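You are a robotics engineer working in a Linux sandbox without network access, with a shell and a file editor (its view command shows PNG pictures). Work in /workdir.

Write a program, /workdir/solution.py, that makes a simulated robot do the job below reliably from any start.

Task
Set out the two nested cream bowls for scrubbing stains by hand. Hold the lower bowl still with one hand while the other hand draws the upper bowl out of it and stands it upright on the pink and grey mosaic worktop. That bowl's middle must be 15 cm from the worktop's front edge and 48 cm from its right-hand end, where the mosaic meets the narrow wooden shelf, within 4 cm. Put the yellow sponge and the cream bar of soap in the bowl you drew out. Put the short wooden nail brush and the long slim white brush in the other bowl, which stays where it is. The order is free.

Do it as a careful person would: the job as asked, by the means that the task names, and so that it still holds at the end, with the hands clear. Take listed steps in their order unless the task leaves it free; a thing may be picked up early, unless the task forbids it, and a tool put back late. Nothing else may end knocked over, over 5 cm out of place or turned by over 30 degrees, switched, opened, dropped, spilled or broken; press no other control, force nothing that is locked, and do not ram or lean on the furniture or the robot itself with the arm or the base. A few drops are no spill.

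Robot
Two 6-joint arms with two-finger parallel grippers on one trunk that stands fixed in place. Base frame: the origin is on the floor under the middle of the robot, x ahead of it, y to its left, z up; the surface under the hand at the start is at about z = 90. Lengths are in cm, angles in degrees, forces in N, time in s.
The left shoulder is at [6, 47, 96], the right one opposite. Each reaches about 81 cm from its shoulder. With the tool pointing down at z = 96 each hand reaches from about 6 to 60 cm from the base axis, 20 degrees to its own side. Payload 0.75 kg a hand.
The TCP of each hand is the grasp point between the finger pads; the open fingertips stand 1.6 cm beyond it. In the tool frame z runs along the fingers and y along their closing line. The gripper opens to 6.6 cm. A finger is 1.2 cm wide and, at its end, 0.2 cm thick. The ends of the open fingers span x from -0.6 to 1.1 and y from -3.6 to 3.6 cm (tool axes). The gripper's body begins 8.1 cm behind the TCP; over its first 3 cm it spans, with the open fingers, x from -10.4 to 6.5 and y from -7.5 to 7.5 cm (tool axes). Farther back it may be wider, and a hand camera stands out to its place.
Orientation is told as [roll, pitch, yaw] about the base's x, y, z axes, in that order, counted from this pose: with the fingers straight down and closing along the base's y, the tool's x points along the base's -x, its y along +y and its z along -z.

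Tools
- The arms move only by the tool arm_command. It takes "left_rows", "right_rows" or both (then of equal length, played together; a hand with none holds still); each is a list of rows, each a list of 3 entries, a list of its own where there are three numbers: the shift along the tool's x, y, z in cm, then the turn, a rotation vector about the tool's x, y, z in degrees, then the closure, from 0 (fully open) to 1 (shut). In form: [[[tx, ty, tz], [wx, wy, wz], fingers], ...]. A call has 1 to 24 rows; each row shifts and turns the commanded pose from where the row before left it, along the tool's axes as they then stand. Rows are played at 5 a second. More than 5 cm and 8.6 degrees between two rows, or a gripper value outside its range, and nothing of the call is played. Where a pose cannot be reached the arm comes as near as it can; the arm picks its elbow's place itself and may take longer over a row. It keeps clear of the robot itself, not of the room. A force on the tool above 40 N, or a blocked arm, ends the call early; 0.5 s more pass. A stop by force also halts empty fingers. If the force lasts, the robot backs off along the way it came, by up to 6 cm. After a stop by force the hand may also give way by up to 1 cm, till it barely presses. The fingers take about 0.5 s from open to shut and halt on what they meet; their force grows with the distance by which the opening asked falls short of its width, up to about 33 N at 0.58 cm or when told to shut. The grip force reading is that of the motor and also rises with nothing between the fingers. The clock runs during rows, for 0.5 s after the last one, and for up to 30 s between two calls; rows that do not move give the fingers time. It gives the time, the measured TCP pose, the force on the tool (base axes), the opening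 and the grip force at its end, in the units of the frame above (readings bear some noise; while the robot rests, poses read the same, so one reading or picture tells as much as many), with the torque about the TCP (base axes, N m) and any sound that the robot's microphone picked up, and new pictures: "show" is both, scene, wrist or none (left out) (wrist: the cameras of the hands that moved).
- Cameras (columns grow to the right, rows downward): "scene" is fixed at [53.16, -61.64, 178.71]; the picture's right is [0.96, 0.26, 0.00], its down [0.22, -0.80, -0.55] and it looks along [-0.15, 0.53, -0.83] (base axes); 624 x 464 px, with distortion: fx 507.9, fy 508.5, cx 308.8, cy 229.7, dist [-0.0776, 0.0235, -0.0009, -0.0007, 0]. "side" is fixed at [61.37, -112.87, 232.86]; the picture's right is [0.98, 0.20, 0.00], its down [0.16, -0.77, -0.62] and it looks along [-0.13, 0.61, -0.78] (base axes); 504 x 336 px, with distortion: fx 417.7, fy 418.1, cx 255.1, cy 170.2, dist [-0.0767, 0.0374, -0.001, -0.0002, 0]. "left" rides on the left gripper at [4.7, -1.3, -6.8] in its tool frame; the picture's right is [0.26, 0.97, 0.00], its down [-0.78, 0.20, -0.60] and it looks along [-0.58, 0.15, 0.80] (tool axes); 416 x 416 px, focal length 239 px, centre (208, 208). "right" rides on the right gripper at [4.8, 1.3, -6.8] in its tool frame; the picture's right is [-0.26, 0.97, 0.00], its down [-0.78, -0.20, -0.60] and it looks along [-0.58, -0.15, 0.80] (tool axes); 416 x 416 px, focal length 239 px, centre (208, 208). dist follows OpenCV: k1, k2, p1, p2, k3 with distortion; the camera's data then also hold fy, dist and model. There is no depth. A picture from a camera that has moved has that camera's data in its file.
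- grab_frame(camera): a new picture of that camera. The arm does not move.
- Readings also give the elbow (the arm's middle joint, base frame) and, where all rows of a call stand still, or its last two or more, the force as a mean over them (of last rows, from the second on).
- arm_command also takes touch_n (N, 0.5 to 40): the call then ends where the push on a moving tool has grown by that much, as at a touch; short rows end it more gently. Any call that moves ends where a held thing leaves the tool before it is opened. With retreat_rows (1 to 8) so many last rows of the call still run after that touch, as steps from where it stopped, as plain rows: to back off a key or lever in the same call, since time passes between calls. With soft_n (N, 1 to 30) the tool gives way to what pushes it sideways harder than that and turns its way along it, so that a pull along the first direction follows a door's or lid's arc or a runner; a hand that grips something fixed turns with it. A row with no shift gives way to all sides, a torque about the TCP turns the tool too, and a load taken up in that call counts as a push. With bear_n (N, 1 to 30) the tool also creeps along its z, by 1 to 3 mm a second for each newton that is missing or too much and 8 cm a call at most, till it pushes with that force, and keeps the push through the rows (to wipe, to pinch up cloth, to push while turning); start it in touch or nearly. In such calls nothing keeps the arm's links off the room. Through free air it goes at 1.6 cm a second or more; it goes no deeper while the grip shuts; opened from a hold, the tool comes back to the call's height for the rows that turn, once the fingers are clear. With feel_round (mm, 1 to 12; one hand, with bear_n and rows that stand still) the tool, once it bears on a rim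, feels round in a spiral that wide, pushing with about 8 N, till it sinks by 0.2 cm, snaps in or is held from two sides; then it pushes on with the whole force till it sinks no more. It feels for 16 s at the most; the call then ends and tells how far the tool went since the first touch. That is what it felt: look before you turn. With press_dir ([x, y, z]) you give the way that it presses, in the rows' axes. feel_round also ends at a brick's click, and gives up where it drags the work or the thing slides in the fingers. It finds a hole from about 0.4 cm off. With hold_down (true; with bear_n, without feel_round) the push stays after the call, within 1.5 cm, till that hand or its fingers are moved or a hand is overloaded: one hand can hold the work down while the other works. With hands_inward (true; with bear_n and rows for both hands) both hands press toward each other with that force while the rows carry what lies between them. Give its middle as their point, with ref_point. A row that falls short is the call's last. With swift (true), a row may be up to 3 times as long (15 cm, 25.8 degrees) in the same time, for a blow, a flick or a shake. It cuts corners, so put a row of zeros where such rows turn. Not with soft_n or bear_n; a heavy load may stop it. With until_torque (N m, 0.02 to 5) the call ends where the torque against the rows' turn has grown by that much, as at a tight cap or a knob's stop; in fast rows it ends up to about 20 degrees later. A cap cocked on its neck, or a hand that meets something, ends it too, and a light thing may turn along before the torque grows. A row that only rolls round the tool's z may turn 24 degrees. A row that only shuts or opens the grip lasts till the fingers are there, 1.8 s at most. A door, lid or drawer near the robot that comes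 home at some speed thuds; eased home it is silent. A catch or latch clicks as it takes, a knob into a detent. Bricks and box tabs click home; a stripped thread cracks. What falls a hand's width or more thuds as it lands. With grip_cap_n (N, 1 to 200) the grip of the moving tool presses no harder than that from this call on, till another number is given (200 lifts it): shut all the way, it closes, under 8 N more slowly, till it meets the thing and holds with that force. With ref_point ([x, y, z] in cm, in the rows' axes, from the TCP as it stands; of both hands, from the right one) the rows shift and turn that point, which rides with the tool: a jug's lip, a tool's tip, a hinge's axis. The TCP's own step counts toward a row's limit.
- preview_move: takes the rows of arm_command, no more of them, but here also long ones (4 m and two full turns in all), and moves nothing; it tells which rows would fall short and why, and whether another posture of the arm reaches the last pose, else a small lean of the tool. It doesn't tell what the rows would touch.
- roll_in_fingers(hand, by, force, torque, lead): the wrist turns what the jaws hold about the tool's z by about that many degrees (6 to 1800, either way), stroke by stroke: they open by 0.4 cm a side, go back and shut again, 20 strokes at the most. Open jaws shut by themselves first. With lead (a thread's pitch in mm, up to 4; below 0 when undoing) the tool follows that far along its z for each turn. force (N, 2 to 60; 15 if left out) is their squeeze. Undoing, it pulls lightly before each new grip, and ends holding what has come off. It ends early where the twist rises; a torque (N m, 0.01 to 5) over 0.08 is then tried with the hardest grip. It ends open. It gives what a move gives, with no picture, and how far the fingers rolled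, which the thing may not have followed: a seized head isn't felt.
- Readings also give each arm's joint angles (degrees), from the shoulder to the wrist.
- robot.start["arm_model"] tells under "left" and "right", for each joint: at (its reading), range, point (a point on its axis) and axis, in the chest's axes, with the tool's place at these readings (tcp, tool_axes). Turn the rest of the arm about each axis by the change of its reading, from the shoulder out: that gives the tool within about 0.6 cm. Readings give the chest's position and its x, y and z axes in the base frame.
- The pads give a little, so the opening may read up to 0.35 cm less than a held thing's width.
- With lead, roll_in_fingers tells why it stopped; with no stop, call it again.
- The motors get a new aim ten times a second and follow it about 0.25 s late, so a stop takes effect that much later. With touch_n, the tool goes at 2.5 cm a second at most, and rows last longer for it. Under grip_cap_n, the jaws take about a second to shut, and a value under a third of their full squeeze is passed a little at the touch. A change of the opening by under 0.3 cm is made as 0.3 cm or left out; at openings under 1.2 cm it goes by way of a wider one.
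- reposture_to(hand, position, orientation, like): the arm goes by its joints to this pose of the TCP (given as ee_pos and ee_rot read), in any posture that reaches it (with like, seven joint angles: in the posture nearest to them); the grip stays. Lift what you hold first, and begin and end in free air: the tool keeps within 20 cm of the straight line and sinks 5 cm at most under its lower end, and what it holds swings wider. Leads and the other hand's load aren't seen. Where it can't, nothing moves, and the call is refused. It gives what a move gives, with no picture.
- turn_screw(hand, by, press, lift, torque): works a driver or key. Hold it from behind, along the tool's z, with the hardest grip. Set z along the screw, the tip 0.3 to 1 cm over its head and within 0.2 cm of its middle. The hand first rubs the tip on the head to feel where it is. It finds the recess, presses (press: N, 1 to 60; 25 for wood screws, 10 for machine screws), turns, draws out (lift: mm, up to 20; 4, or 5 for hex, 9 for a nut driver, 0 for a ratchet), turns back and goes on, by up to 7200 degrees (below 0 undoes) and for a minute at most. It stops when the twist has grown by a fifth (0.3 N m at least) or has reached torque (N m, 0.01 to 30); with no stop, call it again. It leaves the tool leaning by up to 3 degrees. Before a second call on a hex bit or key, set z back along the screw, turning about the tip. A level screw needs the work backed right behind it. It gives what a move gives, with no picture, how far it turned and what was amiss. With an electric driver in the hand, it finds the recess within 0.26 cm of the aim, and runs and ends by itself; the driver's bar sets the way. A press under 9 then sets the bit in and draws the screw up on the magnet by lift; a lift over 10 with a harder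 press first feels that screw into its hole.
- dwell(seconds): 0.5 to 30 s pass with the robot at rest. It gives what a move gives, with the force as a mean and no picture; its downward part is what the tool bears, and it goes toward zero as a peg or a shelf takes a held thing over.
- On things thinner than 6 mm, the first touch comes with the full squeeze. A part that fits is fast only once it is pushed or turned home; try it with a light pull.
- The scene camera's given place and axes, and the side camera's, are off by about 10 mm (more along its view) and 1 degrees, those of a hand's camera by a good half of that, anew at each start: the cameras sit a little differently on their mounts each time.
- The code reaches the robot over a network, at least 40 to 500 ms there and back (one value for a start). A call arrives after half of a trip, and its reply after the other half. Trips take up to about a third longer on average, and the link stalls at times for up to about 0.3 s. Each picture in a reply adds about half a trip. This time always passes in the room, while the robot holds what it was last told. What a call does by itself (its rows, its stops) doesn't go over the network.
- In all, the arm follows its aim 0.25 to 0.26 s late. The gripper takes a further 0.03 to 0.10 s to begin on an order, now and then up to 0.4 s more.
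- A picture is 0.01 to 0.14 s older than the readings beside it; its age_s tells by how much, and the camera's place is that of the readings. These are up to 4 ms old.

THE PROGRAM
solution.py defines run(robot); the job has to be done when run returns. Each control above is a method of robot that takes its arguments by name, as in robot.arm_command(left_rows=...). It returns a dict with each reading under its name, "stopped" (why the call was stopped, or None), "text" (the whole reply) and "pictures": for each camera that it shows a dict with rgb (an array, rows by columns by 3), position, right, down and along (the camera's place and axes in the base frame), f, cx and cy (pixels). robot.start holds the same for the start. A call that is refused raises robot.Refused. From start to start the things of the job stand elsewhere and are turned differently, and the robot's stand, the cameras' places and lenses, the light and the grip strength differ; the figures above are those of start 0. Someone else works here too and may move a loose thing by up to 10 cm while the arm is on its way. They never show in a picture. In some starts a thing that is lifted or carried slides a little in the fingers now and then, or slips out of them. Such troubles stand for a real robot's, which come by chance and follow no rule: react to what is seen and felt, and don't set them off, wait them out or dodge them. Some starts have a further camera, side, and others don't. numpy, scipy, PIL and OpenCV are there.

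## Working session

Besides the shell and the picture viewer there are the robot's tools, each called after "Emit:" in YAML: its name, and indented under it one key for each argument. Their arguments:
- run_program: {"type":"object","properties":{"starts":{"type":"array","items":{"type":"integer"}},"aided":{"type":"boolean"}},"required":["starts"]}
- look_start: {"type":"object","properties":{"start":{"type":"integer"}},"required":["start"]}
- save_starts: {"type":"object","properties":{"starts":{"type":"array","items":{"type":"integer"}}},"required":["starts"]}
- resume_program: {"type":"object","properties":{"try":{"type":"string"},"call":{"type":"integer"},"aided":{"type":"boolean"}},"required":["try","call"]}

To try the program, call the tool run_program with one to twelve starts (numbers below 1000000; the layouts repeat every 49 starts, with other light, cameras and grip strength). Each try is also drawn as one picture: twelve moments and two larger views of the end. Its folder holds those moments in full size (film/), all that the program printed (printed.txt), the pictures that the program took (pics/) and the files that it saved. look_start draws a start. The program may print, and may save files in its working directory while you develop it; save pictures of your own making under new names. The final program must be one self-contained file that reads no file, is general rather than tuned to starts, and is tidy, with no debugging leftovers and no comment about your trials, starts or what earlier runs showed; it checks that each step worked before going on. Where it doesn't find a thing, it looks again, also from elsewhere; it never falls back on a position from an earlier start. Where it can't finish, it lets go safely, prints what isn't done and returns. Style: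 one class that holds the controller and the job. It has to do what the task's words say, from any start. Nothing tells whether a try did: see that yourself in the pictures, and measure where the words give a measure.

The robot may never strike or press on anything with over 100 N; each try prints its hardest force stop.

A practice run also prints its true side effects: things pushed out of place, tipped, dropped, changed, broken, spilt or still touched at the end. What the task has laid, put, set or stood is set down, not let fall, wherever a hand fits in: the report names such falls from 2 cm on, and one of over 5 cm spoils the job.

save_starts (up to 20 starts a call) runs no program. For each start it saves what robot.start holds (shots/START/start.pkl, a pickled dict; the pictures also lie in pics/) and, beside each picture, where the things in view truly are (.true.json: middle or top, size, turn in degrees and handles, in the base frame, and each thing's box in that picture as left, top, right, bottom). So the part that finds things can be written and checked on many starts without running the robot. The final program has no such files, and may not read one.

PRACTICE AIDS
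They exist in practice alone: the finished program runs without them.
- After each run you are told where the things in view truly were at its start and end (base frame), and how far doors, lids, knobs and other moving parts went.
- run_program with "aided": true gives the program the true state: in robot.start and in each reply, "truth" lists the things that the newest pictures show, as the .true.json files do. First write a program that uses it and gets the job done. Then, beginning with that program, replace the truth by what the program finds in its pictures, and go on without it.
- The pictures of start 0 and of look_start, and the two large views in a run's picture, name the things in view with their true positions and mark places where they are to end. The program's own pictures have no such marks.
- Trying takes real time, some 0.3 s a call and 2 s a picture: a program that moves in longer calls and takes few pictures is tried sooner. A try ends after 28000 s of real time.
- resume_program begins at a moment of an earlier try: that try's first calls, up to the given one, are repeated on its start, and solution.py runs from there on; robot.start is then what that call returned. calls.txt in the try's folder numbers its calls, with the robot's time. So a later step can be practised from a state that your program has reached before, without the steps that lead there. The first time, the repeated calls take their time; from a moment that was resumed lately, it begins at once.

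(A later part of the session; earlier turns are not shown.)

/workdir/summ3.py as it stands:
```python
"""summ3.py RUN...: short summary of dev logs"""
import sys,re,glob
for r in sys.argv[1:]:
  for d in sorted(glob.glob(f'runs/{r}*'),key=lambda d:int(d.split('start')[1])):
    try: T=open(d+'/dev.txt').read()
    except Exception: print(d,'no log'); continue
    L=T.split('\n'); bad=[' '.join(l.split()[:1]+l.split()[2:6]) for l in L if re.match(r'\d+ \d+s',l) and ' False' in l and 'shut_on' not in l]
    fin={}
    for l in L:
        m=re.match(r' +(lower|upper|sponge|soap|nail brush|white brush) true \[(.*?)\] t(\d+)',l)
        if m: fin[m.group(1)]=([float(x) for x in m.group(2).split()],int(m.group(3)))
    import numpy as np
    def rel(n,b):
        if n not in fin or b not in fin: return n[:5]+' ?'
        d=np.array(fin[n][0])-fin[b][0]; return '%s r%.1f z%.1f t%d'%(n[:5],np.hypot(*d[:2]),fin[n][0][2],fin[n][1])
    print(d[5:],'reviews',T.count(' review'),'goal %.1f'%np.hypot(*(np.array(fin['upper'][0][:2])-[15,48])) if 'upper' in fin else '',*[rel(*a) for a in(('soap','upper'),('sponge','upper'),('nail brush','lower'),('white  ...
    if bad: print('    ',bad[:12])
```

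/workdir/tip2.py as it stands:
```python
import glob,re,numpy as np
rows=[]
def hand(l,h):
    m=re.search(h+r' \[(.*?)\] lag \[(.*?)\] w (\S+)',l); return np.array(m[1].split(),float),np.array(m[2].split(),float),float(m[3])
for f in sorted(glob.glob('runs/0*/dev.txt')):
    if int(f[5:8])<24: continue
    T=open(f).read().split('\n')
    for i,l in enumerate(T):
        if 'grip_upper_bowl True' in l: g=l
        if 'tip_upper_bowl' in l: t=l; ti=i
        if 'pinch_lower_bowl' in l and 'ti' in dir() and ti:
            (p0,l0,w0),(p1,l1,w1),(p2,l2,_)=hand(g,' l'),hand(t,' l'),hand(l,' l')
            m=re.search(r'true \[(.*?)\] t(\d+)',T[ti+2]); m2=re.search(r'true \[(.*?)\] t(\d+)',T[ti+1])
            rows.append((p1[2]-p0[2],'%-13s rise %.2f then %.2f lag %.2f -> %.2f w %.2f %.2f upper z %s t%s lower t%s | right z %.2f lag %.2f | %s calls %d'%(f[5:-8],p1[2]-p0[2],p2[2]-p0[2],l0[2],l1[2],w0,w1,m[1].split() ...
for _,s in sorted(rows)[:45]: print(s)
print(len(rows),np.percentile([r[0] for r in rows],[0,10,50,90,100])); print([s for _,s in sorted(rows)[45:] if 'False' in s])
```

Emit:
run_program:
  starts: [153,127,170,184,102,133,76,112,168,165,6,61]
  aided: true

```text
start 153: the program ran to its end; ended at 428 s after 286 calls; force stops 0; side effects: none; picture: runs/035_start153/film.png
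truly, at the start (base frame, cm): cereal bowl middle [46.0, -6.0, 93.4], turned -90.0 degrees; cereal bowl middle [46.0, -6.0, 95.9], turned -108.0 degrees; mosaic worktop top [54.0, -1.0, 90.0], turned -90.0 degrees; nail brush middle [59.1, -27.2, 91.7], turned 77.0 degrees; stain brush middle [36.9, -24.8, 91.3], turned -147.0 degrees; sponge middle [56.0, 11.5, 91.4]; soap bar middle [55.0, 27.0, 91.0], turned 97.0 degrees
truly, at the end (base frame, cm): cereal bowl middle [46.1, -4.3, 93.4], turned -92.0 degrees; cereal bowl middle [41.8, 13.8, 93.4], turned -103.0 degrees; mosaic worktop top [54.0, -1.0, 90.0], turned -90.0 degrees; nail brush middle [46.3, -4.7, 93.6], turned 63.0 degrees; stain brush middle [45.1, -0.8, 96.1], turned 152.0 degrees; sponge middle [42.0, 13.9, 95.3]; soap bar middle [41.7, 14.0, 92.8], turned 91.0 degrees
truly, parts that move: tap lever turns from 0 (shut) to 90 (open) degrees: 0 at the start, 0 to 0 on the way, 0 at the end; tap spout turns from 0 (shut) to 40 (open) degrees: 0 at the start, 0 to 0 on the way, 0 at the end; worktop light switch turns from 0 (shut) to 12 (open) degrees: 0 at the start, 0 to 0 on the way, 0 at the end

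start 127: the program ran to its end; ended at 320 s after 238 calls; force stops 0; side effects: none; picture: runs/035_start127/film.png
truly, at the start (base frame, cm): cereal bowl middle [42.9, -1.0, 93.4], turned -90.0 degrees; cereal bowl middle [42.9, -1.0, 95.9], turned -108.0 degrees; mosaic worktop top [54.0, 4.0, 90.0], turned -90.0 degrees; nail brush middle [59.6, -18.1, 91.7], turned -172.0 degrees; stain brush middle [50.9, -22.0, 91.3], turned 11.0 degrees; sponge middle [56.0, 16.5, 91.4]; soap bar middle [33.7, 33.7, 91.0], turned -30.0 degrees
truly, at the end (base frame, cm): cereal bowl middle [42.6, 0.2, 93.4], turned -99.0 degrees; cereal bowl middle [41.0, 18.2, 93.4], turned -111.0 degrees; mosaic worktop top [54.0, 4.0, 90.0], turned -90.0 degrees; nail brush middle [42.4, 0.0, 93.5], turned -104.0 degrees; stain brush middle [41.8, -2.1, 96.3], turned -71.0 degrees; sponge middle [40.3, 18.0, 95.2]; soap bar middle [41.0, 18.1, 92.8], turned -75.0 degrees
truly, parts that move: tap lever turns from 0 (shut) to 90 (open) degrees: 0 at the start, 0 to 0 on the way, 0 at the end; tap spout turns from 0 (shut) to 40 (open) degrees: 0 at the start, 0 to 0 on the way, 0 at the end; worktop light switch turns from 0 (shut) to 12 (open) degrees: 0 at the start, 0 to 0 on the way, 0 at the end

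start 170: the program ran to its end; ended at 350 s after 226 calls; force stops 0; side effects: none; picture: runs/035_start170/film.png
truly, at the start (base frame, cm): cereal bowl middle [37.8, -1.0, 93.4], turned -90.0 degrees; cereal bowl middle [37.8, -1.0, 95.9], turned -108.0 degrees; mosaic worktop top [49.0, 4.0, 90.0], turned -90.0 degrees; nail brush middle [39.5, -16.2, 91.7], turned 171.0 degrees; stain brush middle [35.9, -23.3, 91.3], turned 100.0 degrees; sponge middle [51.0, 16.5, 91.4]; soap bar middle [30.4, 33.2, 91.0], turned 23.0 degrees
truly, at the end (base frame, cm): cereal bowl middle [37.9, -0.5, 93.4], turned -91.0 degrees; cereal bowl middle [36.6, 18.7, 93.4], turned -105.0 degrees; mosaic worktop top [49.0, 4.0, 90.0], turned -90.0 degrees; nail brush middle [37.8, -1.0, 93.5], turned -137.0 degrees; stain brush middle [38.5, 3.8, 95.9], turned 127.0 degrees; sponge middle [36.6, 19.5, 95.3]; soap bar middle [36.6, 18.7, 92.8], turned 31.0 degrees
truly, parts that move: tap lever turns from 0 (shut) to 90 (open) degrees: 0 at the start, 0 to 0 on the way, 0 at the end; tap spout turns from 0 (shut) to 40 (open) degrees: 0 at the start, 0 to 0 on the way, 0 at the end

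start 184: the program ran to its end; ended at 364 s after 232 calls; force stops 0; side effects: none; picture: runs/035_start184/film.png
truly, at the start (base frame, cm): cereal bowl middle [41.6, -1.0, 93.4], turned -90.0 degrees; cereal bowl middle [41.6, -1.0, 95.9], turned -108.0 degrees; mosaic worktop top [54.0, 4.0, 90.0], turned -90.0 degrees; nail brush middle [55.8, -9.2, 91.7], turned -82.0 degrees; stain brush middle [43.0, -20.3, 91.3], turned 155.0 degrees; sponge middle [56.0, 16.5, 91.4]; soap bar middle [44.0, 34.8, 91.0], turned 40.0 degrees
truly, at the end (base frame, cm): cereal bowl middle [41.4, -0.3, 93.4], turned -92.0 degrees; cereal bowl middle [41.3, 18.6, 93.4], turned -111.0 degrees; mosaic worktop top [54.0, 4.0, 90.0], turned -90.0 degrees; nail brush middle [41.2, -1.2, 93.5], turned -135.0 degrees; stain brush middle [43.2, 3.2, 95.8], turned 121.0 degrees; sponge middle [41.5, 18.7, 95.3]; soap bar middle [41.3, 18.5, 92.8], turned 106.0 degrees
truly, parts that move: tap lever turns from 0 (shut) to 90 (open) degrees: 0 at the start, 0 to 0 on the way, 0 at the end; tap spout turns from 0 (shut) to 40 (open) degrees: 0 at the start, 0 to 0 on the way, 0 at the end

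start 102: the program ran to its end; ended at 341 s after 219 calls; force stops 0; side effects: none; picture: runs/035_start102/film.png
truly, at the start (base frame, cm): cereal bowl middle [42.4, -11.0, 93.4], turned -90.0 degrees; cereal bowl middle [42.4, -11.0, 95.9], turned -108.0 degrees; mosaic worktop top [54.0, -6.0, 90.0], turned -90.0 degrees; nail brush middle [58.6, -17.5, 91.7], turned -134.0 degrees; stain brush middle [49.4, -35.0, 91.3], turned -109.0 degrees; sponge middle [56.0, 6.5, 91.4]; soap bar middle [47.1, 24.2, 91.0], turned 59.0 degrees
truly, at the end (base frame, cm): cereal bowl middle [42.3, -10.7, 93.4], turned -92.0 degrees; cereal bowl middle [41.4, 8.7, 93.4], turned -111.0 degrees; mosaic worktop top [54.0, -6.0, 90.0], turned -90.0 degrees; nail brush middle [42.5, -11.0, 93.5], turned -164.0 degrees; stain brush middle [39.2, -11.0, 96.1], turned -36.0 degrees; sponge middle [41.3, 8.5, 95.2]; soap bar middle [41.5, 8.5, 92.8], turned 29.0 degrees
truly, parts that move: tap lever turns from 0 (shut) to 90 (open) degrees: 0 at the start, 0 to 0 on the way, 0 at the end; tap spout turns from 0 (shut) to 40 (open) degrees: 0 at the start, 0 to 0 on the way, 0 at the end

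start 133: the program ran to its end; ended at 361 s after 234 calls; force stops 0; side effects: none; picture: runs/035_start133/film.png
truly, at the start (base frame, cm): cereal bowl middle [39.2, -1.0, 93.4], turned -90.0 degrees; cereal bowl middle [39.2, -1.0, 95.9], turned -108.0 degrees; mosaic worktop top [49.0, 4.0, 90.0], turned -90.0 degrees; nail brush middle [53.1, -16.4, 91.7], turned 96.0 degrees; stain brush middle [44.7, -26.7, 91.3], turned 90.0 degrees; sponge middle [51.0, 16.5, 91.4]; soap bar middle [36.3, 34.2, 91.0], turned 158.0 degrees; soap box lid middle [65.5, -41.2, 90.4], turned -90.0 degrees
truly, at the end (base frame, cm): cereal bowl middle [39.2, -0.5, 93.4], turned -93.0 degrees; cereal bowl middle [37.1, 18.6, 93.4], turned -105.0 degrees; mosaic worktop top [49.0, 4.0, 90.0], turned -90.0 degrees; nail brush middle [39.5, -0.9, 93.6], turned 45.0 degrees; stain brush middle [40.7, 1.4, 96.1], turned 51.0 degrees; sponge middle [37.7, 18.4, 95.3]; soap bar middle [37.1, 18.4, 92.8], turned -90.0 degrees
truly, parts that move: tap lever turns from 0 (shut) to 90 (open) degrees: 0 at the start, 0 to 0 on the way, 0 at the end; tap spout turns from 0 (shut) to 40 (open) degrees: 0 at the start, 0 to 0 on the way, 0 at the end

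start 76: the program ran to its end; ended at 385 s after 262 calls; force stops 0; side effects: none; picture: runs/035_start76/film.png
truly, at the start (base frame, cm): cereal bowl middle [42.9, -1.0, 93.4], turned -90.0 degrees; cereal bowl middle [42.9, -1.0, 95.9], turned -108.0 degrees; mosaic worktop top [54.0, 4.0, 90.0], turned -90.0 degrees; nail brush middle [55.9, -2.6, 91.7], turned -94.0 degrees; stain brush middle [54.7, -24.2, 91.3], turned -39.0 degrees; sponge middle [56.0, 16.5, 91.4]; soap bar middle [35.3, 33.2, 91.0], turned 65.0 degrees
truly, at the end (base frame, cm): cereal bowl middle [42.5, -0.2, 93.4], turned -100.0 degrees; cereal bowl middle [41.0, 18.8, 93.4], turned -113.0 degrees; mosaic worktop top [54.0, 4.0, 90.0], turned -90.0 degrees; nail brush middle [42.1, -0.7, 93.3], turned -136.0 degrees; stain brush middle [37.8, -0.9, 95.8], turned -42.0 degrees; sponge middle [40.7, 17.9, 95.2]; soap bar middle [41.1, 18.8, 92.8], turned -31.0 degrees
truly, parts that move: tap lever turns from 0 (shut) to 90 (open) degrees: 0 at the start, 0 to 0 on the way, 0 at the end; tap spout turns from 0 (shut) to 40 (open) degrees: 0 at the start, 0 to 0 on the way, 0 at the end; worktop light switch turns from 0 (shut) to 12 (open) degrees: 0 at the start, 0 to 0 on the way, 0 at the end

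start 112: the program ran to its end; ended at 356 s after 230 calls; force stops 0; side effects: none; picture: runs/035_start112/film.png
truly, at the start (base frame, cm): cereal bowl middle [48.3, 4.0, 93.4], turned -90.0 degrees; cereal bowl middle [48.3, 4.0, 95.9], turned -108.0 degrees; mosaic worktop top [59.0, 9.0, 90.0], turned -90.0 degrees; nail brush middle [57.6, -9.8, 91.7], turned 166.0 degrees; stain brush middle [46.8, -22.4, 91.3], turned 89.0 degrees; sponge middle [61.0, 21.5, 91.4]; soap bar middle [48.0, 40.9, 91.0], turned 96.0 degrees
truly, at the end (base frame, cm): cereal bowl middle [49.1, 5.2, 93.4], turned -98.0 degrees; cereal bowl middle [46.9, 23.7, 93.4], turned -107.0 degrees; mosaic worktop top [59.0, 9.0, 90.0], turned -90.0 degrees; nail brush middle [49.6, 4.6, 93.6], turned -138.0 degrees; stain brush middle [49.7, 9.2, 95.7], turned 130.0 degrees; sponge middle [47.0, 23.7, 95.3]; soap bar middle [46.9, 23.8, 92.8], turned 106.0 degrees
truly, parts that move: washer start button slides from 0 (shut) to 2 (open) mm: -0 at the start, -0 to -0 on the way, -0 at the end; tap lever turns from 0 (shut) to 90 (open) degrees: 0 at the start, 0 to 0 on the way, 0 at the end; tap spout turns from 0 (shut) to 40 (open) degrees: 0 at the start, 0 to 0 on the way, 0 at the end

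start 168: the program ran to its end; ended at 325 s after 224 calls; force stops 0; side effects: none; picture: runs/035_start168/film.png
truly, at the start (base frame, cm): cereal bowl middle [38.9, -6.0, 93.4], turned -90.0 degrees; cereal bowl middle [38.9, -6.0, 95.9], turned -108.0 degrees; mosaic worktop top [49.0, -1.0, 90.0], turned -90.0 degrees; nail brush middle [42.0, -31.8, 91.7], turned -160.0 degrees; stain brush middle [30.8, -28.8, 91.2], turned 26.0 degrees; sponge middle [51.0, 11.5, 91.4]; soap bar middle [50.3, 30.1, 91.0], turned -107.0 degrees; tap spout middle [70.5, 54.1, 114.8], turned to 0.0 degrees (shut 0.0, open 40.0)
truly, at the end (base frame, cm): cereal bowl middle [38.9, -5.9, 93.4], turned -90.0 degrees; cereal bowl middle [36.8, 13.0, 93.4], turned -108.0 degrees; mosaic worktop top [49.0, -1.0, 90.0], turned -90.0 degrees; nail brush middle [39.0, -6.4, 93.6], turned -164.0 degrees; stain brush middle [41.3, -2.5, 96.0], turned 118.0 degrees; sponge middle [36.2, 13.3, 95.3]; soap bar middle [36.8, 12.9, 92.8], turned -75.0 degrees; soap box lid middle [65.5, -46.2, 90.4], turned -90.0 degrees
truly, parts that move: tap spout turns from 0 (shut) to 40 (open) degrees: 0 at the start, 0 to 0 on the way, 0 at the end; tap lever turns from 0 (shut) to 90 (open) degrees: 0 at the start, 0 to 0 on the way, 0 at the end

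start 165: the program ran to its end; ended at 475 s after 299 calls; force stops 0; side effects: none; picture: runs/035_start165/film.png
truly, at the start (base frame, cm): cereal bowl middle [38.1, -1.0, 93.4], turned -90.0 degrees; cereal bowl middle [38.1, -1.0, 95.9], turned -108.0 degrees; mosaic worktop top [49.0, 4.0, 90.0], turned -90.0 degrees; nail brush middle [34.7, -19.4, 91.7], turned 41.0 degrees; stain brush middle [49.5, -25.8, 91.3], turned 55.0 degrees; sponge middle [51.0, 16.5, 91.4]; soap bar middle [44.5, 32.8, 91.0], turned -154.0 degrees; detergent drawer middle [35.0, 18.2, 77.9], slid to 0.0 (shut 0.0, open 15.0); soap box lid middle [65.5, -41.2, 90.4], turned -90.0 degrees
truly, at the end (base frame, cm): cereal bowl middle [37.3, 0.8, 93.4], turned -92.0 degrees; cereal bowl middle [36.8, 19.6, 93.4], turned -107.0 degrees; mosaic worktop top [49.0, 4.0, 90.0], turned -90.0 degrees; nail brush middle [37.0, 0.1, 93.6], turned 26.0 degrees; stain brush middle [39.1, 4.7, 95.7], turned 118.0 degrees; sponge middle [37.0, 19.7, 95.2]; soap bar middle [36.8, 19.6, 92.8], turned -166.0 degrees; detergent drawer middle [35.0, 18.2, 77.9], slid to 0.0 (shut 0.0, open 15.0)
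truly, parts that move: detergent drawer slides from 0 (shut) to 150 (open) mm: 0 at the start, 0 to 0 on the way, 0 at the end; tap lever turns from 0 (shut) to 90 (open) degrees: 0 at the start, 0 to 0 on the way, 0 at the end; tap spout turns from 0 (shut) to 40 (open) degrees: 0 at the start, 0 to 0 on the way, 0 at the end

start 6: the program ran to its end; ended at 323 s after 232 calls; force stops 0; side effects: none; picture: runs/035_start6/film.png
truly, at the start (base frame, cm): cereal bowl middle [46.0, -6.0, 93.4], turned -90.0 degrees; cereal bowl middle [46.0, -6.0, 95.9], turned -108.0 degrees; mosaic worktop top [54.0, -1.0, 90.0], turned -90.0 degrees; nail brush middle [59.1, -27.2, 91.7], turned 77.0 degrees; stain brush middle [36.9, -24.7, 91.3], turned -147.0 degrees; sponge middle [56.0, 11.5, 91.4]; soap bar middle [55.0, 27.0, 91.0], turned 97.0 degrees
truly, at the end (base frame, cm): cereal bowl middle [46.4, -4.7, 93.4], turned -99.0 degrees; cereal bowl middle [41.3, 13.2, 93.4], turned -111.0 degrees; mosaic worktop top [54.0, -1.0, 90.0], turned -90.0 degrees; nail brush middle [46.5, -5.1, 93.5], turned 61.0 degrees; stain brush middle [45.5, -1.0, 96.1], turned 149.0 degrees; sponge middle [41.4, 13.8, 95.3]; soap bar middle [41.3, 13.3, 92.8], turned 105.0 degrees
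truly, parts that move: tap lever turns from 0 (shut) to 90 (open) degrees: 0 at the start, 0 to 0 on the way, 0 at the end; tap spout turns from 0 (shut) to 40 (open) degrees: 0 at the start, 0 to 0 on the way, 0 at the end; worktop light switch turns from 0 (shut) to 12 (open) degrees: 0 at the start, 0 to 0 on the way, 0 at the end

start 61: the program ran to its end; ended at 368 s after 226 calls; force stops 0; side effects: none; picture: runs/035_start61/film.png
truly, at the start (base frame, cm): cereal bowl middle [37.5, -6.0, 93.4], turned -90.0 degrees; cereal bowl middle [37.5, -6.0, 95.9], turned -108.0 degrees; mosaic worktop top [49.0, -1.0, 90.0], turned -90.0 degrees; nail brush middle [31.4, -20.8, 91.7], turned 8.0 degrees; stain brush middle [33.9, -27.8, 91.3], turned 73.0 degrees; sponge middle [51.0, 11.5, 91.4]; soap bar middle [48.5, 27.7, 91.0], turned 7.0 degrees
truly, at the end (base frame, cm): cereal bowl middle [37.3, -5.7, 93.4], turned -92.0 degrees; cereal bowl middle [36.6, 13.1, 93.4], turned -110.0 degrees; mosaic worktop top [49.0, -1.0, 90.0], turned -90.0 degrees; nail brush middle [37.2, -6.4, 93.6], turned 14.0 degrees; stain brush middle [39.9, -2.7, 95.9], turned 102.0 degrees; sponge middle [37.3, 13.2, 95.2]; soap bar middle [36.5, 13.2, 92.8], turned 30.0 degrees
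truly, parts that move: tap lever turns from 0 (shut) to 90 (open) degrees: 0 at the start, 0 to 0 on the way, 0 at the end; tap spout turns from 0 (shut) to 40 (open) degrees: 0 at the start, 0 to 0 on the way, 0 at the end
```

```bash
cd /workdir && python summ3.py 035; python tip2.py 2>/dev/null | tail -30
```

```text
035_start6 | reviews | 6 | goal 1.7 | soap r0.1 z2.8 t1 | spong r0.6 z5.3 t0 | nail  r0.4 z3.5 t7 | white r3.8 z6.1 t23 | 0 stops | 
035_start61 | reviews | 6 | goal 1.4 | soap r0.1 z2.8 t2 | spong r0.7 z5.2 t0 | nail  r0.7 z3.6 t11 | white r4.0 z5.9 t26 | 0 stops | 
035_start76 | reviews | 6 | goal 2.2 | soap r0.1 z2.8 t2 | spong r0.9 z5.2 t0 | nail  r0.6 z3.3 t12 | white r4.8 z5.8 t35 | 0 stops | 
035_start102 | reviews | 6 | goal 1.7 | soap r0.2 z2.8 t3 | spong r0.2 z5.2 t0 | nail  r0.4 z3.5 t7 | white r3.1 z6.1 t29 | 0 stops | 
035_start112 | reviews | 6 | goal 1.3 | soap r0.1 z2.8 t1 | spong r0.1 z5.3 t0 | nail  r0.8 z3.6 t14 | white r4.0 z5.7 t36 | 0 stops | 
035_start127 | reviews | 6 | goal 2.0 | soap r0.1 z2.8 t1 | spong r0.7 z5.2 t0 | nail  r0.3 z3.5 t6 | white r2.4 z6.3 t31 | 0 stops | 
035_start133 | reviews | 7 | goal 1.1 | soap r0.2 z2.8 t3 | spong r0.6 z5.3 t0 | nail  r0.5 z3.6 t5 | white r2.4 z6.1 t79 | 0 stops | 
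     ['79 watch soap False', '79 take left soap False']
035_start153 | reviews | 7 | goal 1.4 | soap r0.2 z2.8 t3 | spong r0.2 z5.3 t0 | nail  r0.4 z3.6 t6 | white r3.6 z6.1 t21 | 0 stops | 
     ['67 pinch_lower_bowl False l [17.46']
035_start165 | reviews | 7 | goal 2.0 | soap r0.0 z2.8 t1 | spong r0.2 z5.2 t0 | nail  r0.8 z3.6 t16 | white r4.3 z5.7 t31 | 0 stops | 
     ['64 pinch_lower_bowl False l [14.6']
035_start168 | reviews | 6 | goal 1.2 | soap r0.1 z2.8 t1 | spong r0.7 z5.3 t0 | nail  r0.5 z3.6 t8 | white r4.2 z6.0 t37 | 0 stops | 
035_start170 | reviews | 6 | goal 1.6 | soap r0.0 z2.8 t1 | spong r0.8 z5.3 t0 | nail  r0.5 z3.5 t19 | white r4.3 z5.9 t32 | 0 stops | 
035_start184 | reviews | 6 | goal 1.8 | soap r0.1 z2.8 t1 | spong r0.2 z5.3 t0 | nail  r0.9 z3.5 t15 | white r3.9 z5.8 t26 | 0 stops | 
029_start71   rise 0.07 then 0.30 lag -0.24 -> -1.47 w 0.32 0.32 upper z 7.8 t11 lower t0 | right z 6.75 lag 0.55 | True calls 8
032_start153  rise 0.09 then 0.35 lag -0.22 -> -1.41 w 0.40 0.40 upper z 6.5 t3 lower t0 | right z 6.75 lag 0.65 | True calls 7
034_start127  rise 0.09 then 0.37 lag 0.55 -> -0.71 w 0.39 0.45 upper z 5.9 t0 lower t0 | right z 6.97 lag 1.25 | False calls 22
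035_start127  rise 0.09 then 0.24 lag 0.60 -> -0.64 w 0.40 0.36 upper z 6.7 t6 lower t0 | right z 6.76 lag 1.12 | True calls 8
024_start5    rise 0.10 then 0.32 lag 0.46 -> -0.74 w 0.43 0.40 upper z 6.8 t6 lower t0 | right z 6.75 lag 0.52 | True calls 7
035_start76   rise 0.10 then 0.28 lag 0.71 -> -0.58 w 0.37 0.32 upper z 6.7 t6 lower t0 | right z 6.33 lag 0.01 | True calls 10
033_start163  rise 0.11 then 0.25 lag 0.62 -> -0.58 w 0.37 0.37 upper z 7.1 t10 lower t0 | right z 6.78 lag 0.11 | True calls 6
035_start61   rise 0.11 then 0.24 lag 0.73 -> -0.48 w 0.31 0.31 upper z 7. t7 lower t0 | right z 6.79 lag 0.39 | True calls 9
025_start59   rise 0.12 then 0.26 lag -0.07 -> -1.28 w 0.32 0.29 upper z 6.7 t6 lower t0 | right z 6.78 lag 0.65 | True calls 8
025_start65   rise 0.13 then 0.24 lag 0.71 -> -0.46 w 0.30 0.30 upper z 7.1 t10 lower t0 | right z 6.84 lag 0.51 | True calls 6
032_start163  rise 0.13 then 0.24 lag 0.63 -> -0.58 w 0.37 0.37 upper z 7. t9 lower t0 | right z 6.74 lag 0.43 | True calls 8
035_start153  rise 0.14 then 0.25 lag -0.00 -> -1.19 w 0.30 0.30 upper z 7.4 t11 lower t0 | right z 6.85 lag 1.08 | True calls 6
034_start153  rise 0.14 then 0.43 lag 0.02 -> -1.23 w 0.35 0.33 upper z 6.8 t6 lower t0 | right z 6.97 lag 0.11 | True calls 6
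026_start126  rise 0.15 then 0.34 lag -0.40 -> -1.55 w 0.32 0.32 upper z 7.1 t8 lower t1 | right z 6.76 lag 0.54 | True calls 6
024_start39   rise 0.16 then 0.33 lag 0.46 -> -0.71 w 0.42 0.42 upper z 6.9 t6 lower t0 | right z 6.80 lag 0.19 | True calls 7
025_start53   rise 0.16 then 0.29 lag -0.16 -> -1.26 w 0.33 0.30 upper z 6.9 t8 lower t0 | right z 6.77 lag 0.36 | True calls 6
025_start58   rise 0.16 then 0.30 lag -0.14 -> -1.32 w 0.32 0.32 upper z 7. t7 lower t0 | right z 6.74 lag 0.81 | True calls 6
032_start162  rise 0.16 then 0.26 lag 0.12 -> -1.04 w 0.34 0.34 upper z 7.2 t11 lower t0 | right z 6.79 lag 0.62 | True calls 6
026_start134  rise 0.17 then 0.34 lag -0.41 -> -1.53 w 0.40 0.40 upper z 6.7 t7 lower t0 | right z 6.75 lag 0.14 | True calls 7
028_start102  rise 0.17 then 0.36 lag -0.18 -> -1.48 w 0.31 0.31 upper z 7.2 t10 lower t0 | right z 6.76 lag 1.14 | True calls 7
028_start54   rise 0.18 then 0.33 lag 0.42 -> -0.76 w 0.39 0.34 upper z 7. t6 lower t0 | right z 6.75 lag 0.55 | True calls 6
032_start150  rise 0.18 then 0.35 lag 0.34 -> -0.79 w 0.32 0.29 upper z 6.9 t6 lower t0 | right z 6.80 lag 0.55 | True calls 8
033_start171  rise 0.18 then 0.26 lag -0.04 -> -1.17 w 0.30 0.30 upper z 6.7 t7 lower t0 | right z 6.79 lag 0.80 | True calls 5
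035_start6    rise 0.18 then 0.39 lag 0.44 -> -0.68 w 0.39 0.36 upper z 6.7 t5 lower t0 | right z 6.74 lag 0.45 | True calls 8
031_start63   rise 0.20 then 0.51 lag 0.54 -> -0.69 w 0.44 0.42 upper z 6.6 t6 lower t0 | right z 6.85 lag 0.38 | True calls 8
026_start136  rise 0.21 then 0.38 lag 0.55 -> -0.60 w 0.34 0.31 upper z 6.7 t6 lower t0 | right z 6.95 lag 0.98 | True calls 6
033_start177  rise 0.21 then 0.34 lag -0.32 -> -1.40 w 0.32 0.32 upper z 6.8 t7 lower t0 | right z 6.82 lag 0.13 | True calls 6
033_start180  rise 0.21 then 0.33 lag -0.08 -> -1.18 w 0.34 0.31 upper z 6.9 t7 lower t0 | right z 6.74 lag 0.61 | True calls 7
121 [-0.13  0.05  0.26  0.44  0.76]
['030_start112  rise 0.27 then 0.31 lag 0.50 -> -0.65 w 0.45 0.42 upper z 6.7 t6 lower t0 | right z 6.80 lag 0.47 | False calls 15', '035_start165  rise 0.38 then 0.37 lag 0.36 -> -0.58 w 0.45 0.42 upper z 6.6 t6 lower t0 | right z 6.80 lag 0.14 | False calls 19']
```

```bash
cd /workdir && sed -n 1,200p runs/035_start153/dev.txt | grep -v "^      [fs] " | sed -n 1,45p; echo ------; sed -n 1,200p runs/035_start165/dev.txt | grep -v "^      [fs] " | sed -n 1,45p; cat tr1.py
```

```text
12 16s review  
      lower true [18.  29.   3.4] t0 err [-0.05 -0.05 -0.  ] lean [0. 0.] 
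      upper true [18.  29.   5.9] t0 err [-0.03 -0.1  -0.  ] lean [0. 0.] 
      sponge true [28.  46.5  1.4] t0 err [ 0.04  0.09 -0.  ] 0 
      soap true [27. 62.  1.] t0 err [0.07 0.03 0.  ] -1 
      nail brush true [31.1  7.8  1.7] t0 err [-0.21  0.07 -0.  ] -0 
      white brush true [ 8.9 10.2  1.3] t0 err [-0.06  0.04  0.  ] -1
15 26s watch_bowl lower bowl True l [ 7.9  58.11 21.25] lag [-0.09  0.05  0.24] w 6.60 r [17.5  17.34 12.21] lag [-0.4  -0.22 -0.18] w 1.45 
      lower true [18.  29.   3.4] t0 err [-0.03  0.04 -0.  ] lean [0. 0.]
18 30s watch_bowl lower bowl True l [ 7.88 58.09 21.3 ] lag [-0.1   0.03  0.29] w 6.60 r [17.86 19.85  7.59] lag [ 0.03 -0.18  0.18] w 1.45 
      lower true [18.  29.   3.4] t0 err [-0.02  0.06 -0.  ] lean [0. 0.]
26 38s watch_bowl lower bowl True l [ 7.89 58.11 21.42] lag [-0.1   0.04  0.4 ] w 6.60 r [18.06 21.16  6.98] lag [0.1  0.01 0.12] w 1.45 
      lower true [18.  29.1  3.4] t0 err [-0.05  0.07 -0.  ] lean [0. 0.]
31 44s hold_lower_bowl True l [ 7.85 58.14 21.48] lag [-0.14  0.08  0.46] w 6.60 r [17.94 21.34  6.44] lag [-0.2   0.03  0.83] w 1.48 
      lower true [18.  29.2  3.4] t0 err [-0.05 -0.03 -0.  ] lean [0. 0.] 
      upper true [18.  29.6  5.9] t0 err [ 0.01  0.05 -0.  ] lean [0. 0.]
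36 52s watch_bowl upper bowl True l [16.13 37.15 10.47] lag [-0.08  0.   -0.01] w 2.60 r [18.05 21.29  6.28] lag [-0.09 -0.03  0.66] w 1.48 
      upper true [18.  29.6  5.9] t0 err [-0.03 -0.04 -0.  ] lean [0. 0.]
43 61s grip_upper_bowl True l [17.47 36.41  7.84] lag [-0.13 -0.07  0.12] w 0.40 r [18.06 21.3   6.24] lag [-0.07 -0.02  0.62] w 1.48 
      lower true [18.  29.3  3.4] t1 err [-0.05 -0.13 -0.  ] lean [0. 0.] 
      upper true [17.9 29.7  5.9] t1 err [ 0.07 -0.14 -0.  ] lean [0. 0.]
44 63s tip_upper_bowl  l [17.3  36.56  7.71] lag [-0.3  -0.14 -1.31] w 0.40 r [18.04 21.4   6.26] lag [-0.09  0.09  0.64] w 1.52 
      lower true [17.9 29.4  3.4] t0 err [ 0.05 -0.23 -0.  ] lean [0. 0.] 
      upper true [17.7 29.7  6.2] t3 err [ 0.27 -0.14 -0.3 ] lean [0. 0.]
67 89s pinch_lower_bowl False l [17.46 36.53  8.02] lag [-0.    0.12  0.17] w 0.40 r [17.84 20.37 13.63] lag [-0.27 -0.07 -0.04] w 1.45 
      lower true [17.9 30.   3.5] t2 err [ 0.05 -0.76 -0.1 ] lean [0. 0.] 
      upper true [17.9 29.8  6. ] t2 err [ 0.07 -0.24 -0.1 ] lean [0. 0.]
68 92s let_go left  l [17.45 36.52  8.03] lag [-0.01  0.12  0.18] w 2.60
70 95s let_go right  r [17.89 20.38 13.86] lag [-0.22 -0.06  0.19] w 1.45
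78 106s review  
      lower true [17.9 30.1  3.4] t0 err [-0.09 -0.17 -0.  ] lean [0. 0.] 
      sponge true [28.  46.5  1.4] t0 err [ 0.2   0.04 -0.  ] 0 
      soap true [27. 62.  1.] t0 err [0.12 0.04 0.  ] 1 
      nail brush true [31.1  7.8  1.7] t0 err [-0.24  0.07 -0.  ] -0 
      white brush true [ 8.9 10.2  1.3] t0 err [-0.01  0.01  0.  ] -1 
      upper true [17.8 29.9  5.9] t0 err [ 0.01  0.01 -0.  ] lean [0. 0.]
81 114s watch_bowl lower bowl True l [ 7.89 58.11 20.86] lag [-0.06  0.07 -0.09] w 6.60 r [21.44 18.97 12.78] lag [-0.28 -0.27  0.31] w 1.45 
      lower true [17.9 30.1  3.4] t0 err [-0.09  0.02 -0.  ] lean [0. 0.]
84 117s watch_bowl lower bowl True l [ 7.87 58.13 20.89] lag [-0.08  0.09 -0.06] w 6.60 r [21.02 21.45  7.56] lag [ 0.13 -0.12  0.52] w 1.45 
      lower true [17.9 30.1  3.4] t0 err [-0.09  0.09 -0.  ] lean [0. 0.]
93 127s watch_bowl lower bowl True l [ 7.86 58.18 20.99] lag [-0.09  0.15  0.03] w 6.60 r [20.43 22.81  6.9 ] lag [-0.24  0.11  0.32] w 1.45 
      lower true [17.8 30.2  3.4] t0 err [-0.02  0.02 -0.  ] lean [0. 0.]
101 136s hold_lower_bowl True l [ 7.82 58.2  21.09] lag [-0.13  0.16  0.13] w 6.60 r [20.55 22.78  6.45] lag [-0.03 -0.1   1.15] w 1.48 
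      lower true [17.8 30.2  3.4] t0 err [-0.02  0.02 -0.  ] lean [0. 0.] 
      upper true [17.7 30.5  5.9] t0 err [-0.05  0.35 -0.  ] lean [0. 0.]
------
12 18s review  
      lower true [15.1 29.   3.4] t0 err [-0.02  0.01 -0.  ] lean [0. 0.] 
      upper true [15.1 29.   5.9] t0 err [-0.01 -0.05 -0.  ] lean [0. 0.] 
      sponge true [28.  46.5  1.4] t0 err [-0.01  0.06 -0.  ] 0 
      soap true [21.5 62.8  1. ] t0 err [ 0.02 -0.11  0.  ] -1 
      nail brush true [11.7 10.6  1.7] t0 err [-0.15 -0.02 -0.  ] 0 
      white brush true [26.5  4.2  1.3] t1 err [0.04 0.33 0.  ] -1
15 30s watch_bowl lower bowl True l [ 7.89 58.1  20.98] lag [-0.18  0.16  0.17] w 6.61 r [15.05 16.73 11.84] lag [-0.03  0.01 -0.27] w 1.44 
      lower true [15.1 29.   3.4] t0 err [-0.06  0.05 -0.  ] lean [0. 0.]
18 33s watch_bowl lower bowl True l [ 7.88 58.11 21.01] lag [-0.18  0.16  0.19] w 6.61 r [14.89 19.67  7.59] lag [ 0.25 -0.17 -0.15] w 1.44 
      lower true [15.1 29.   3.4] t0 err [-0.09  0.09 -0.  ] lean [0. 0.]
26 43s watch_bowl lower bowl True l [ 7.86 58.12 21.06] lag [-0.21  0.17  0.24] w 6.61 r [14.87 21.24  6.99] lag [ 0.07  0.04 -0.45] w 1.44 
      lower true [15.1 29.4  3.4] t0 err [-0.04  0.03 -0.  ] lean [0. 0.]
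34 54s hold_lower_bowl True l [ 7.84 58.15 21.11] lag [-0.23  0.21  0.29] w 6.61 r [14.99 21.59  6.34] lag [ 0.09 -0.16  0.15] w 1.47 
      lower true [15.1 29.4  3.4] t0 err [-0.04  0.03 -0.  ] lean [0. 0.] 
      upper true [15.1 29.8  5.9] t0 err [ 0.04  0.12 -0.  ] lean [0. 0.]
39 60s watch_bowl upper bowl True l [14.45 37.72 10.25] lag [-0.18  0.06  0.11] w 2.59 r [15.02 21.59  6.33] lag [ 0.12 -0.15  0.14] w 1.50 
      upper true [15.1 29.8  5.9] t0 err [ 0.01 -0.02 -0.  ] lean [0. 0.]
44 68s grip_upper_bowl True l [14.67 36.58  7.47] lag [0.1  0.1  0.36] w 0.45 r [15.02 21.63  6.33] lag [ 0.12 -0.12  0.14] w 1.50 
      lower true [15.1 29.5  3.4] t0 err [-0.04 -0.07 -0.  ] lean [0. 0.] 
      upper true [15.1 29.9  5.9] t0 err [ 0.01 -0.12 -0.  ] lean [0. 0.]
45 70s tip_upper_bowl  l [14.59 36.65  7.85] lag [ 0.02  0.03 -0.58] w 0.42 r [15.03 21.63  6.33] lag [ 0.13 -0.12  0.14] w 1.50 
      lower true [15.  29.5  3.4] t0 err [ 0.06 -0.07 -0.  ] lean [0. 0.] 
      upper true [14.7 29.8  6.6] t6 err [ 0.41 -0.02 -0.7 ] lean [0. 0.]
64 95s pinch_lower_bowl False l [14.6  36.59  7.84] lag [-0.07  0.    0.37] w 0.42 r [15.14 20.65 12.96] lag [ 0.12 -0.09 -0.68] w 1.44 
      lower true [14.9 30.1  3.5] t2 err [ 0.16 -0.63 -0.1 ] lean [0. 0.] 
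      upper true [15.  29.9  6. ] t2 err [ 0.11 -0.12 -0.1 ] lean [0. 0.]
65 97s let_go left  l [14.68 36.63  7.72] lag [0.02 0.04 0.25] w 2.62
67 100s let_go right  r [15.15 20.68 13.2 ] lag [ 0.14 -0.06 -0.44] w 1.44
74 109s review  
      lower true [14.9 30.2  3.4] t0 err [ 0.04 -0.02 -0.  ] lean [0. 0.] 
      sponge true [28.  46.5  1.4] t0 err [-0.03  0.02 -0.  ] 0 
      soap true [21.5 62.8  1. ] t0 err [-0.05 -0.1   0.  ] -1 
      nail brush true [11.7 10.6  1.7] t0 err [-0.14 -0.02 -0.  ] 0 
      white brush true [26.5  4.2  1.3] t1 err [-0.03  0.41  0.  ] -1 
      upper true [15.  30.   5.9] t0 err [-0.05  0.15 -0.  ] lean [0. 0.]
77 118s watch_bowl lower bowl True l [ 8.   58.47 21.49] lag [-0.15  0.12  0.09] w 6.61 r [20.58 19.83 11.57] lag [-0.03 -0.3  -0.02] w 1.44 
      lower true [14.9 30.2  3.4] t0 err [-0.19  0.04 -0.  ] lean [0. 0.]
80 122s watch_bowl lower bowl True l [ 8.01 58.48 21.55] lag [-0.14  0.13  0.15] w 6.61 r [19.25 22.15  7.7 ] lag [ 0.33 -0.27  0.11] w 1.44 
      lower true [14.9 30.2  3.4] t0 err [-0.15  0.08 -0.  ] lean [0. 0.]
89 134s watch_bowl lower bowl True l [ 7.97 58.56 21.64] lag [-0.18  0.21  0.24] w 6.61 r [18.63 23.54  7.18] lag [ 0.25  0.03 -0.36] w 1.44 
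      lower true [14.8 30.2  3.4] t0 err [-0.01  0.08 -0.  ] lean [0. 0.]
95 142s hold_lower_bowl True l [ 7.95 58.56 21.71] lag [-0.2   0.21  0.31] w 6.61 r [18.92 23.39  6.29] lag [ 0.43 -0.28  0.26] w 1.54 
      lower true [14.8 30.2  3.4] t0 err [-0.01  0.08 -0.  ] lean [0. 0.] 
      upper true [14.7 30.5  5.9] t0 err [-0.09  0.06 -0.  ] lean [0. 0.]
"""tr1.py RUN a-b name hand: truth of a thing per call"""
import pickle,sys,numpy as np
np.set_printoptions(precision=2,suppress=True,linewidth=200)
L=pickle.load(open(f'runs/{sys.argv[1]}/log.pkl','rb')); a,b=map(int,sys.argv[2].split('-')); h=sys.argv[3]
w=[t for t in L[0][2]['truth'] if t['name']=='mosaic worktop'][0]['top']; o=np.array([w[0]-26,w[1]-34,90])
for i in range(a,b+1):
    n,k,r=L[i]
    T=['%s %s y%s t%s'%(t['name'][:6],t['centre']-o,t.get('yaw'),t.get('tilt')) for t in r.get('truth',[]) if any(t['name'].startswith(x) for x in sys.argv[4:]) and (t['name']!='cereal bowl' or ((t['centre']-o)[1]>41)==(h=='left'))]
    print(i,'%.1f'%r.get('clock',0),n[:3],k.get('camera',len(k.get(h+'_rows',[]))),r[h+'_ee_pos']-o if h+'_ee_pos' in r else '',r.get(h+'_ee_rot'),'w',r.get(h+'_gripper_width'),'F',r.get(h+'_wrist_force'),*T,[l for l in r['text'].split('\n') if 'sound' in l or 'hear' in l])
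```

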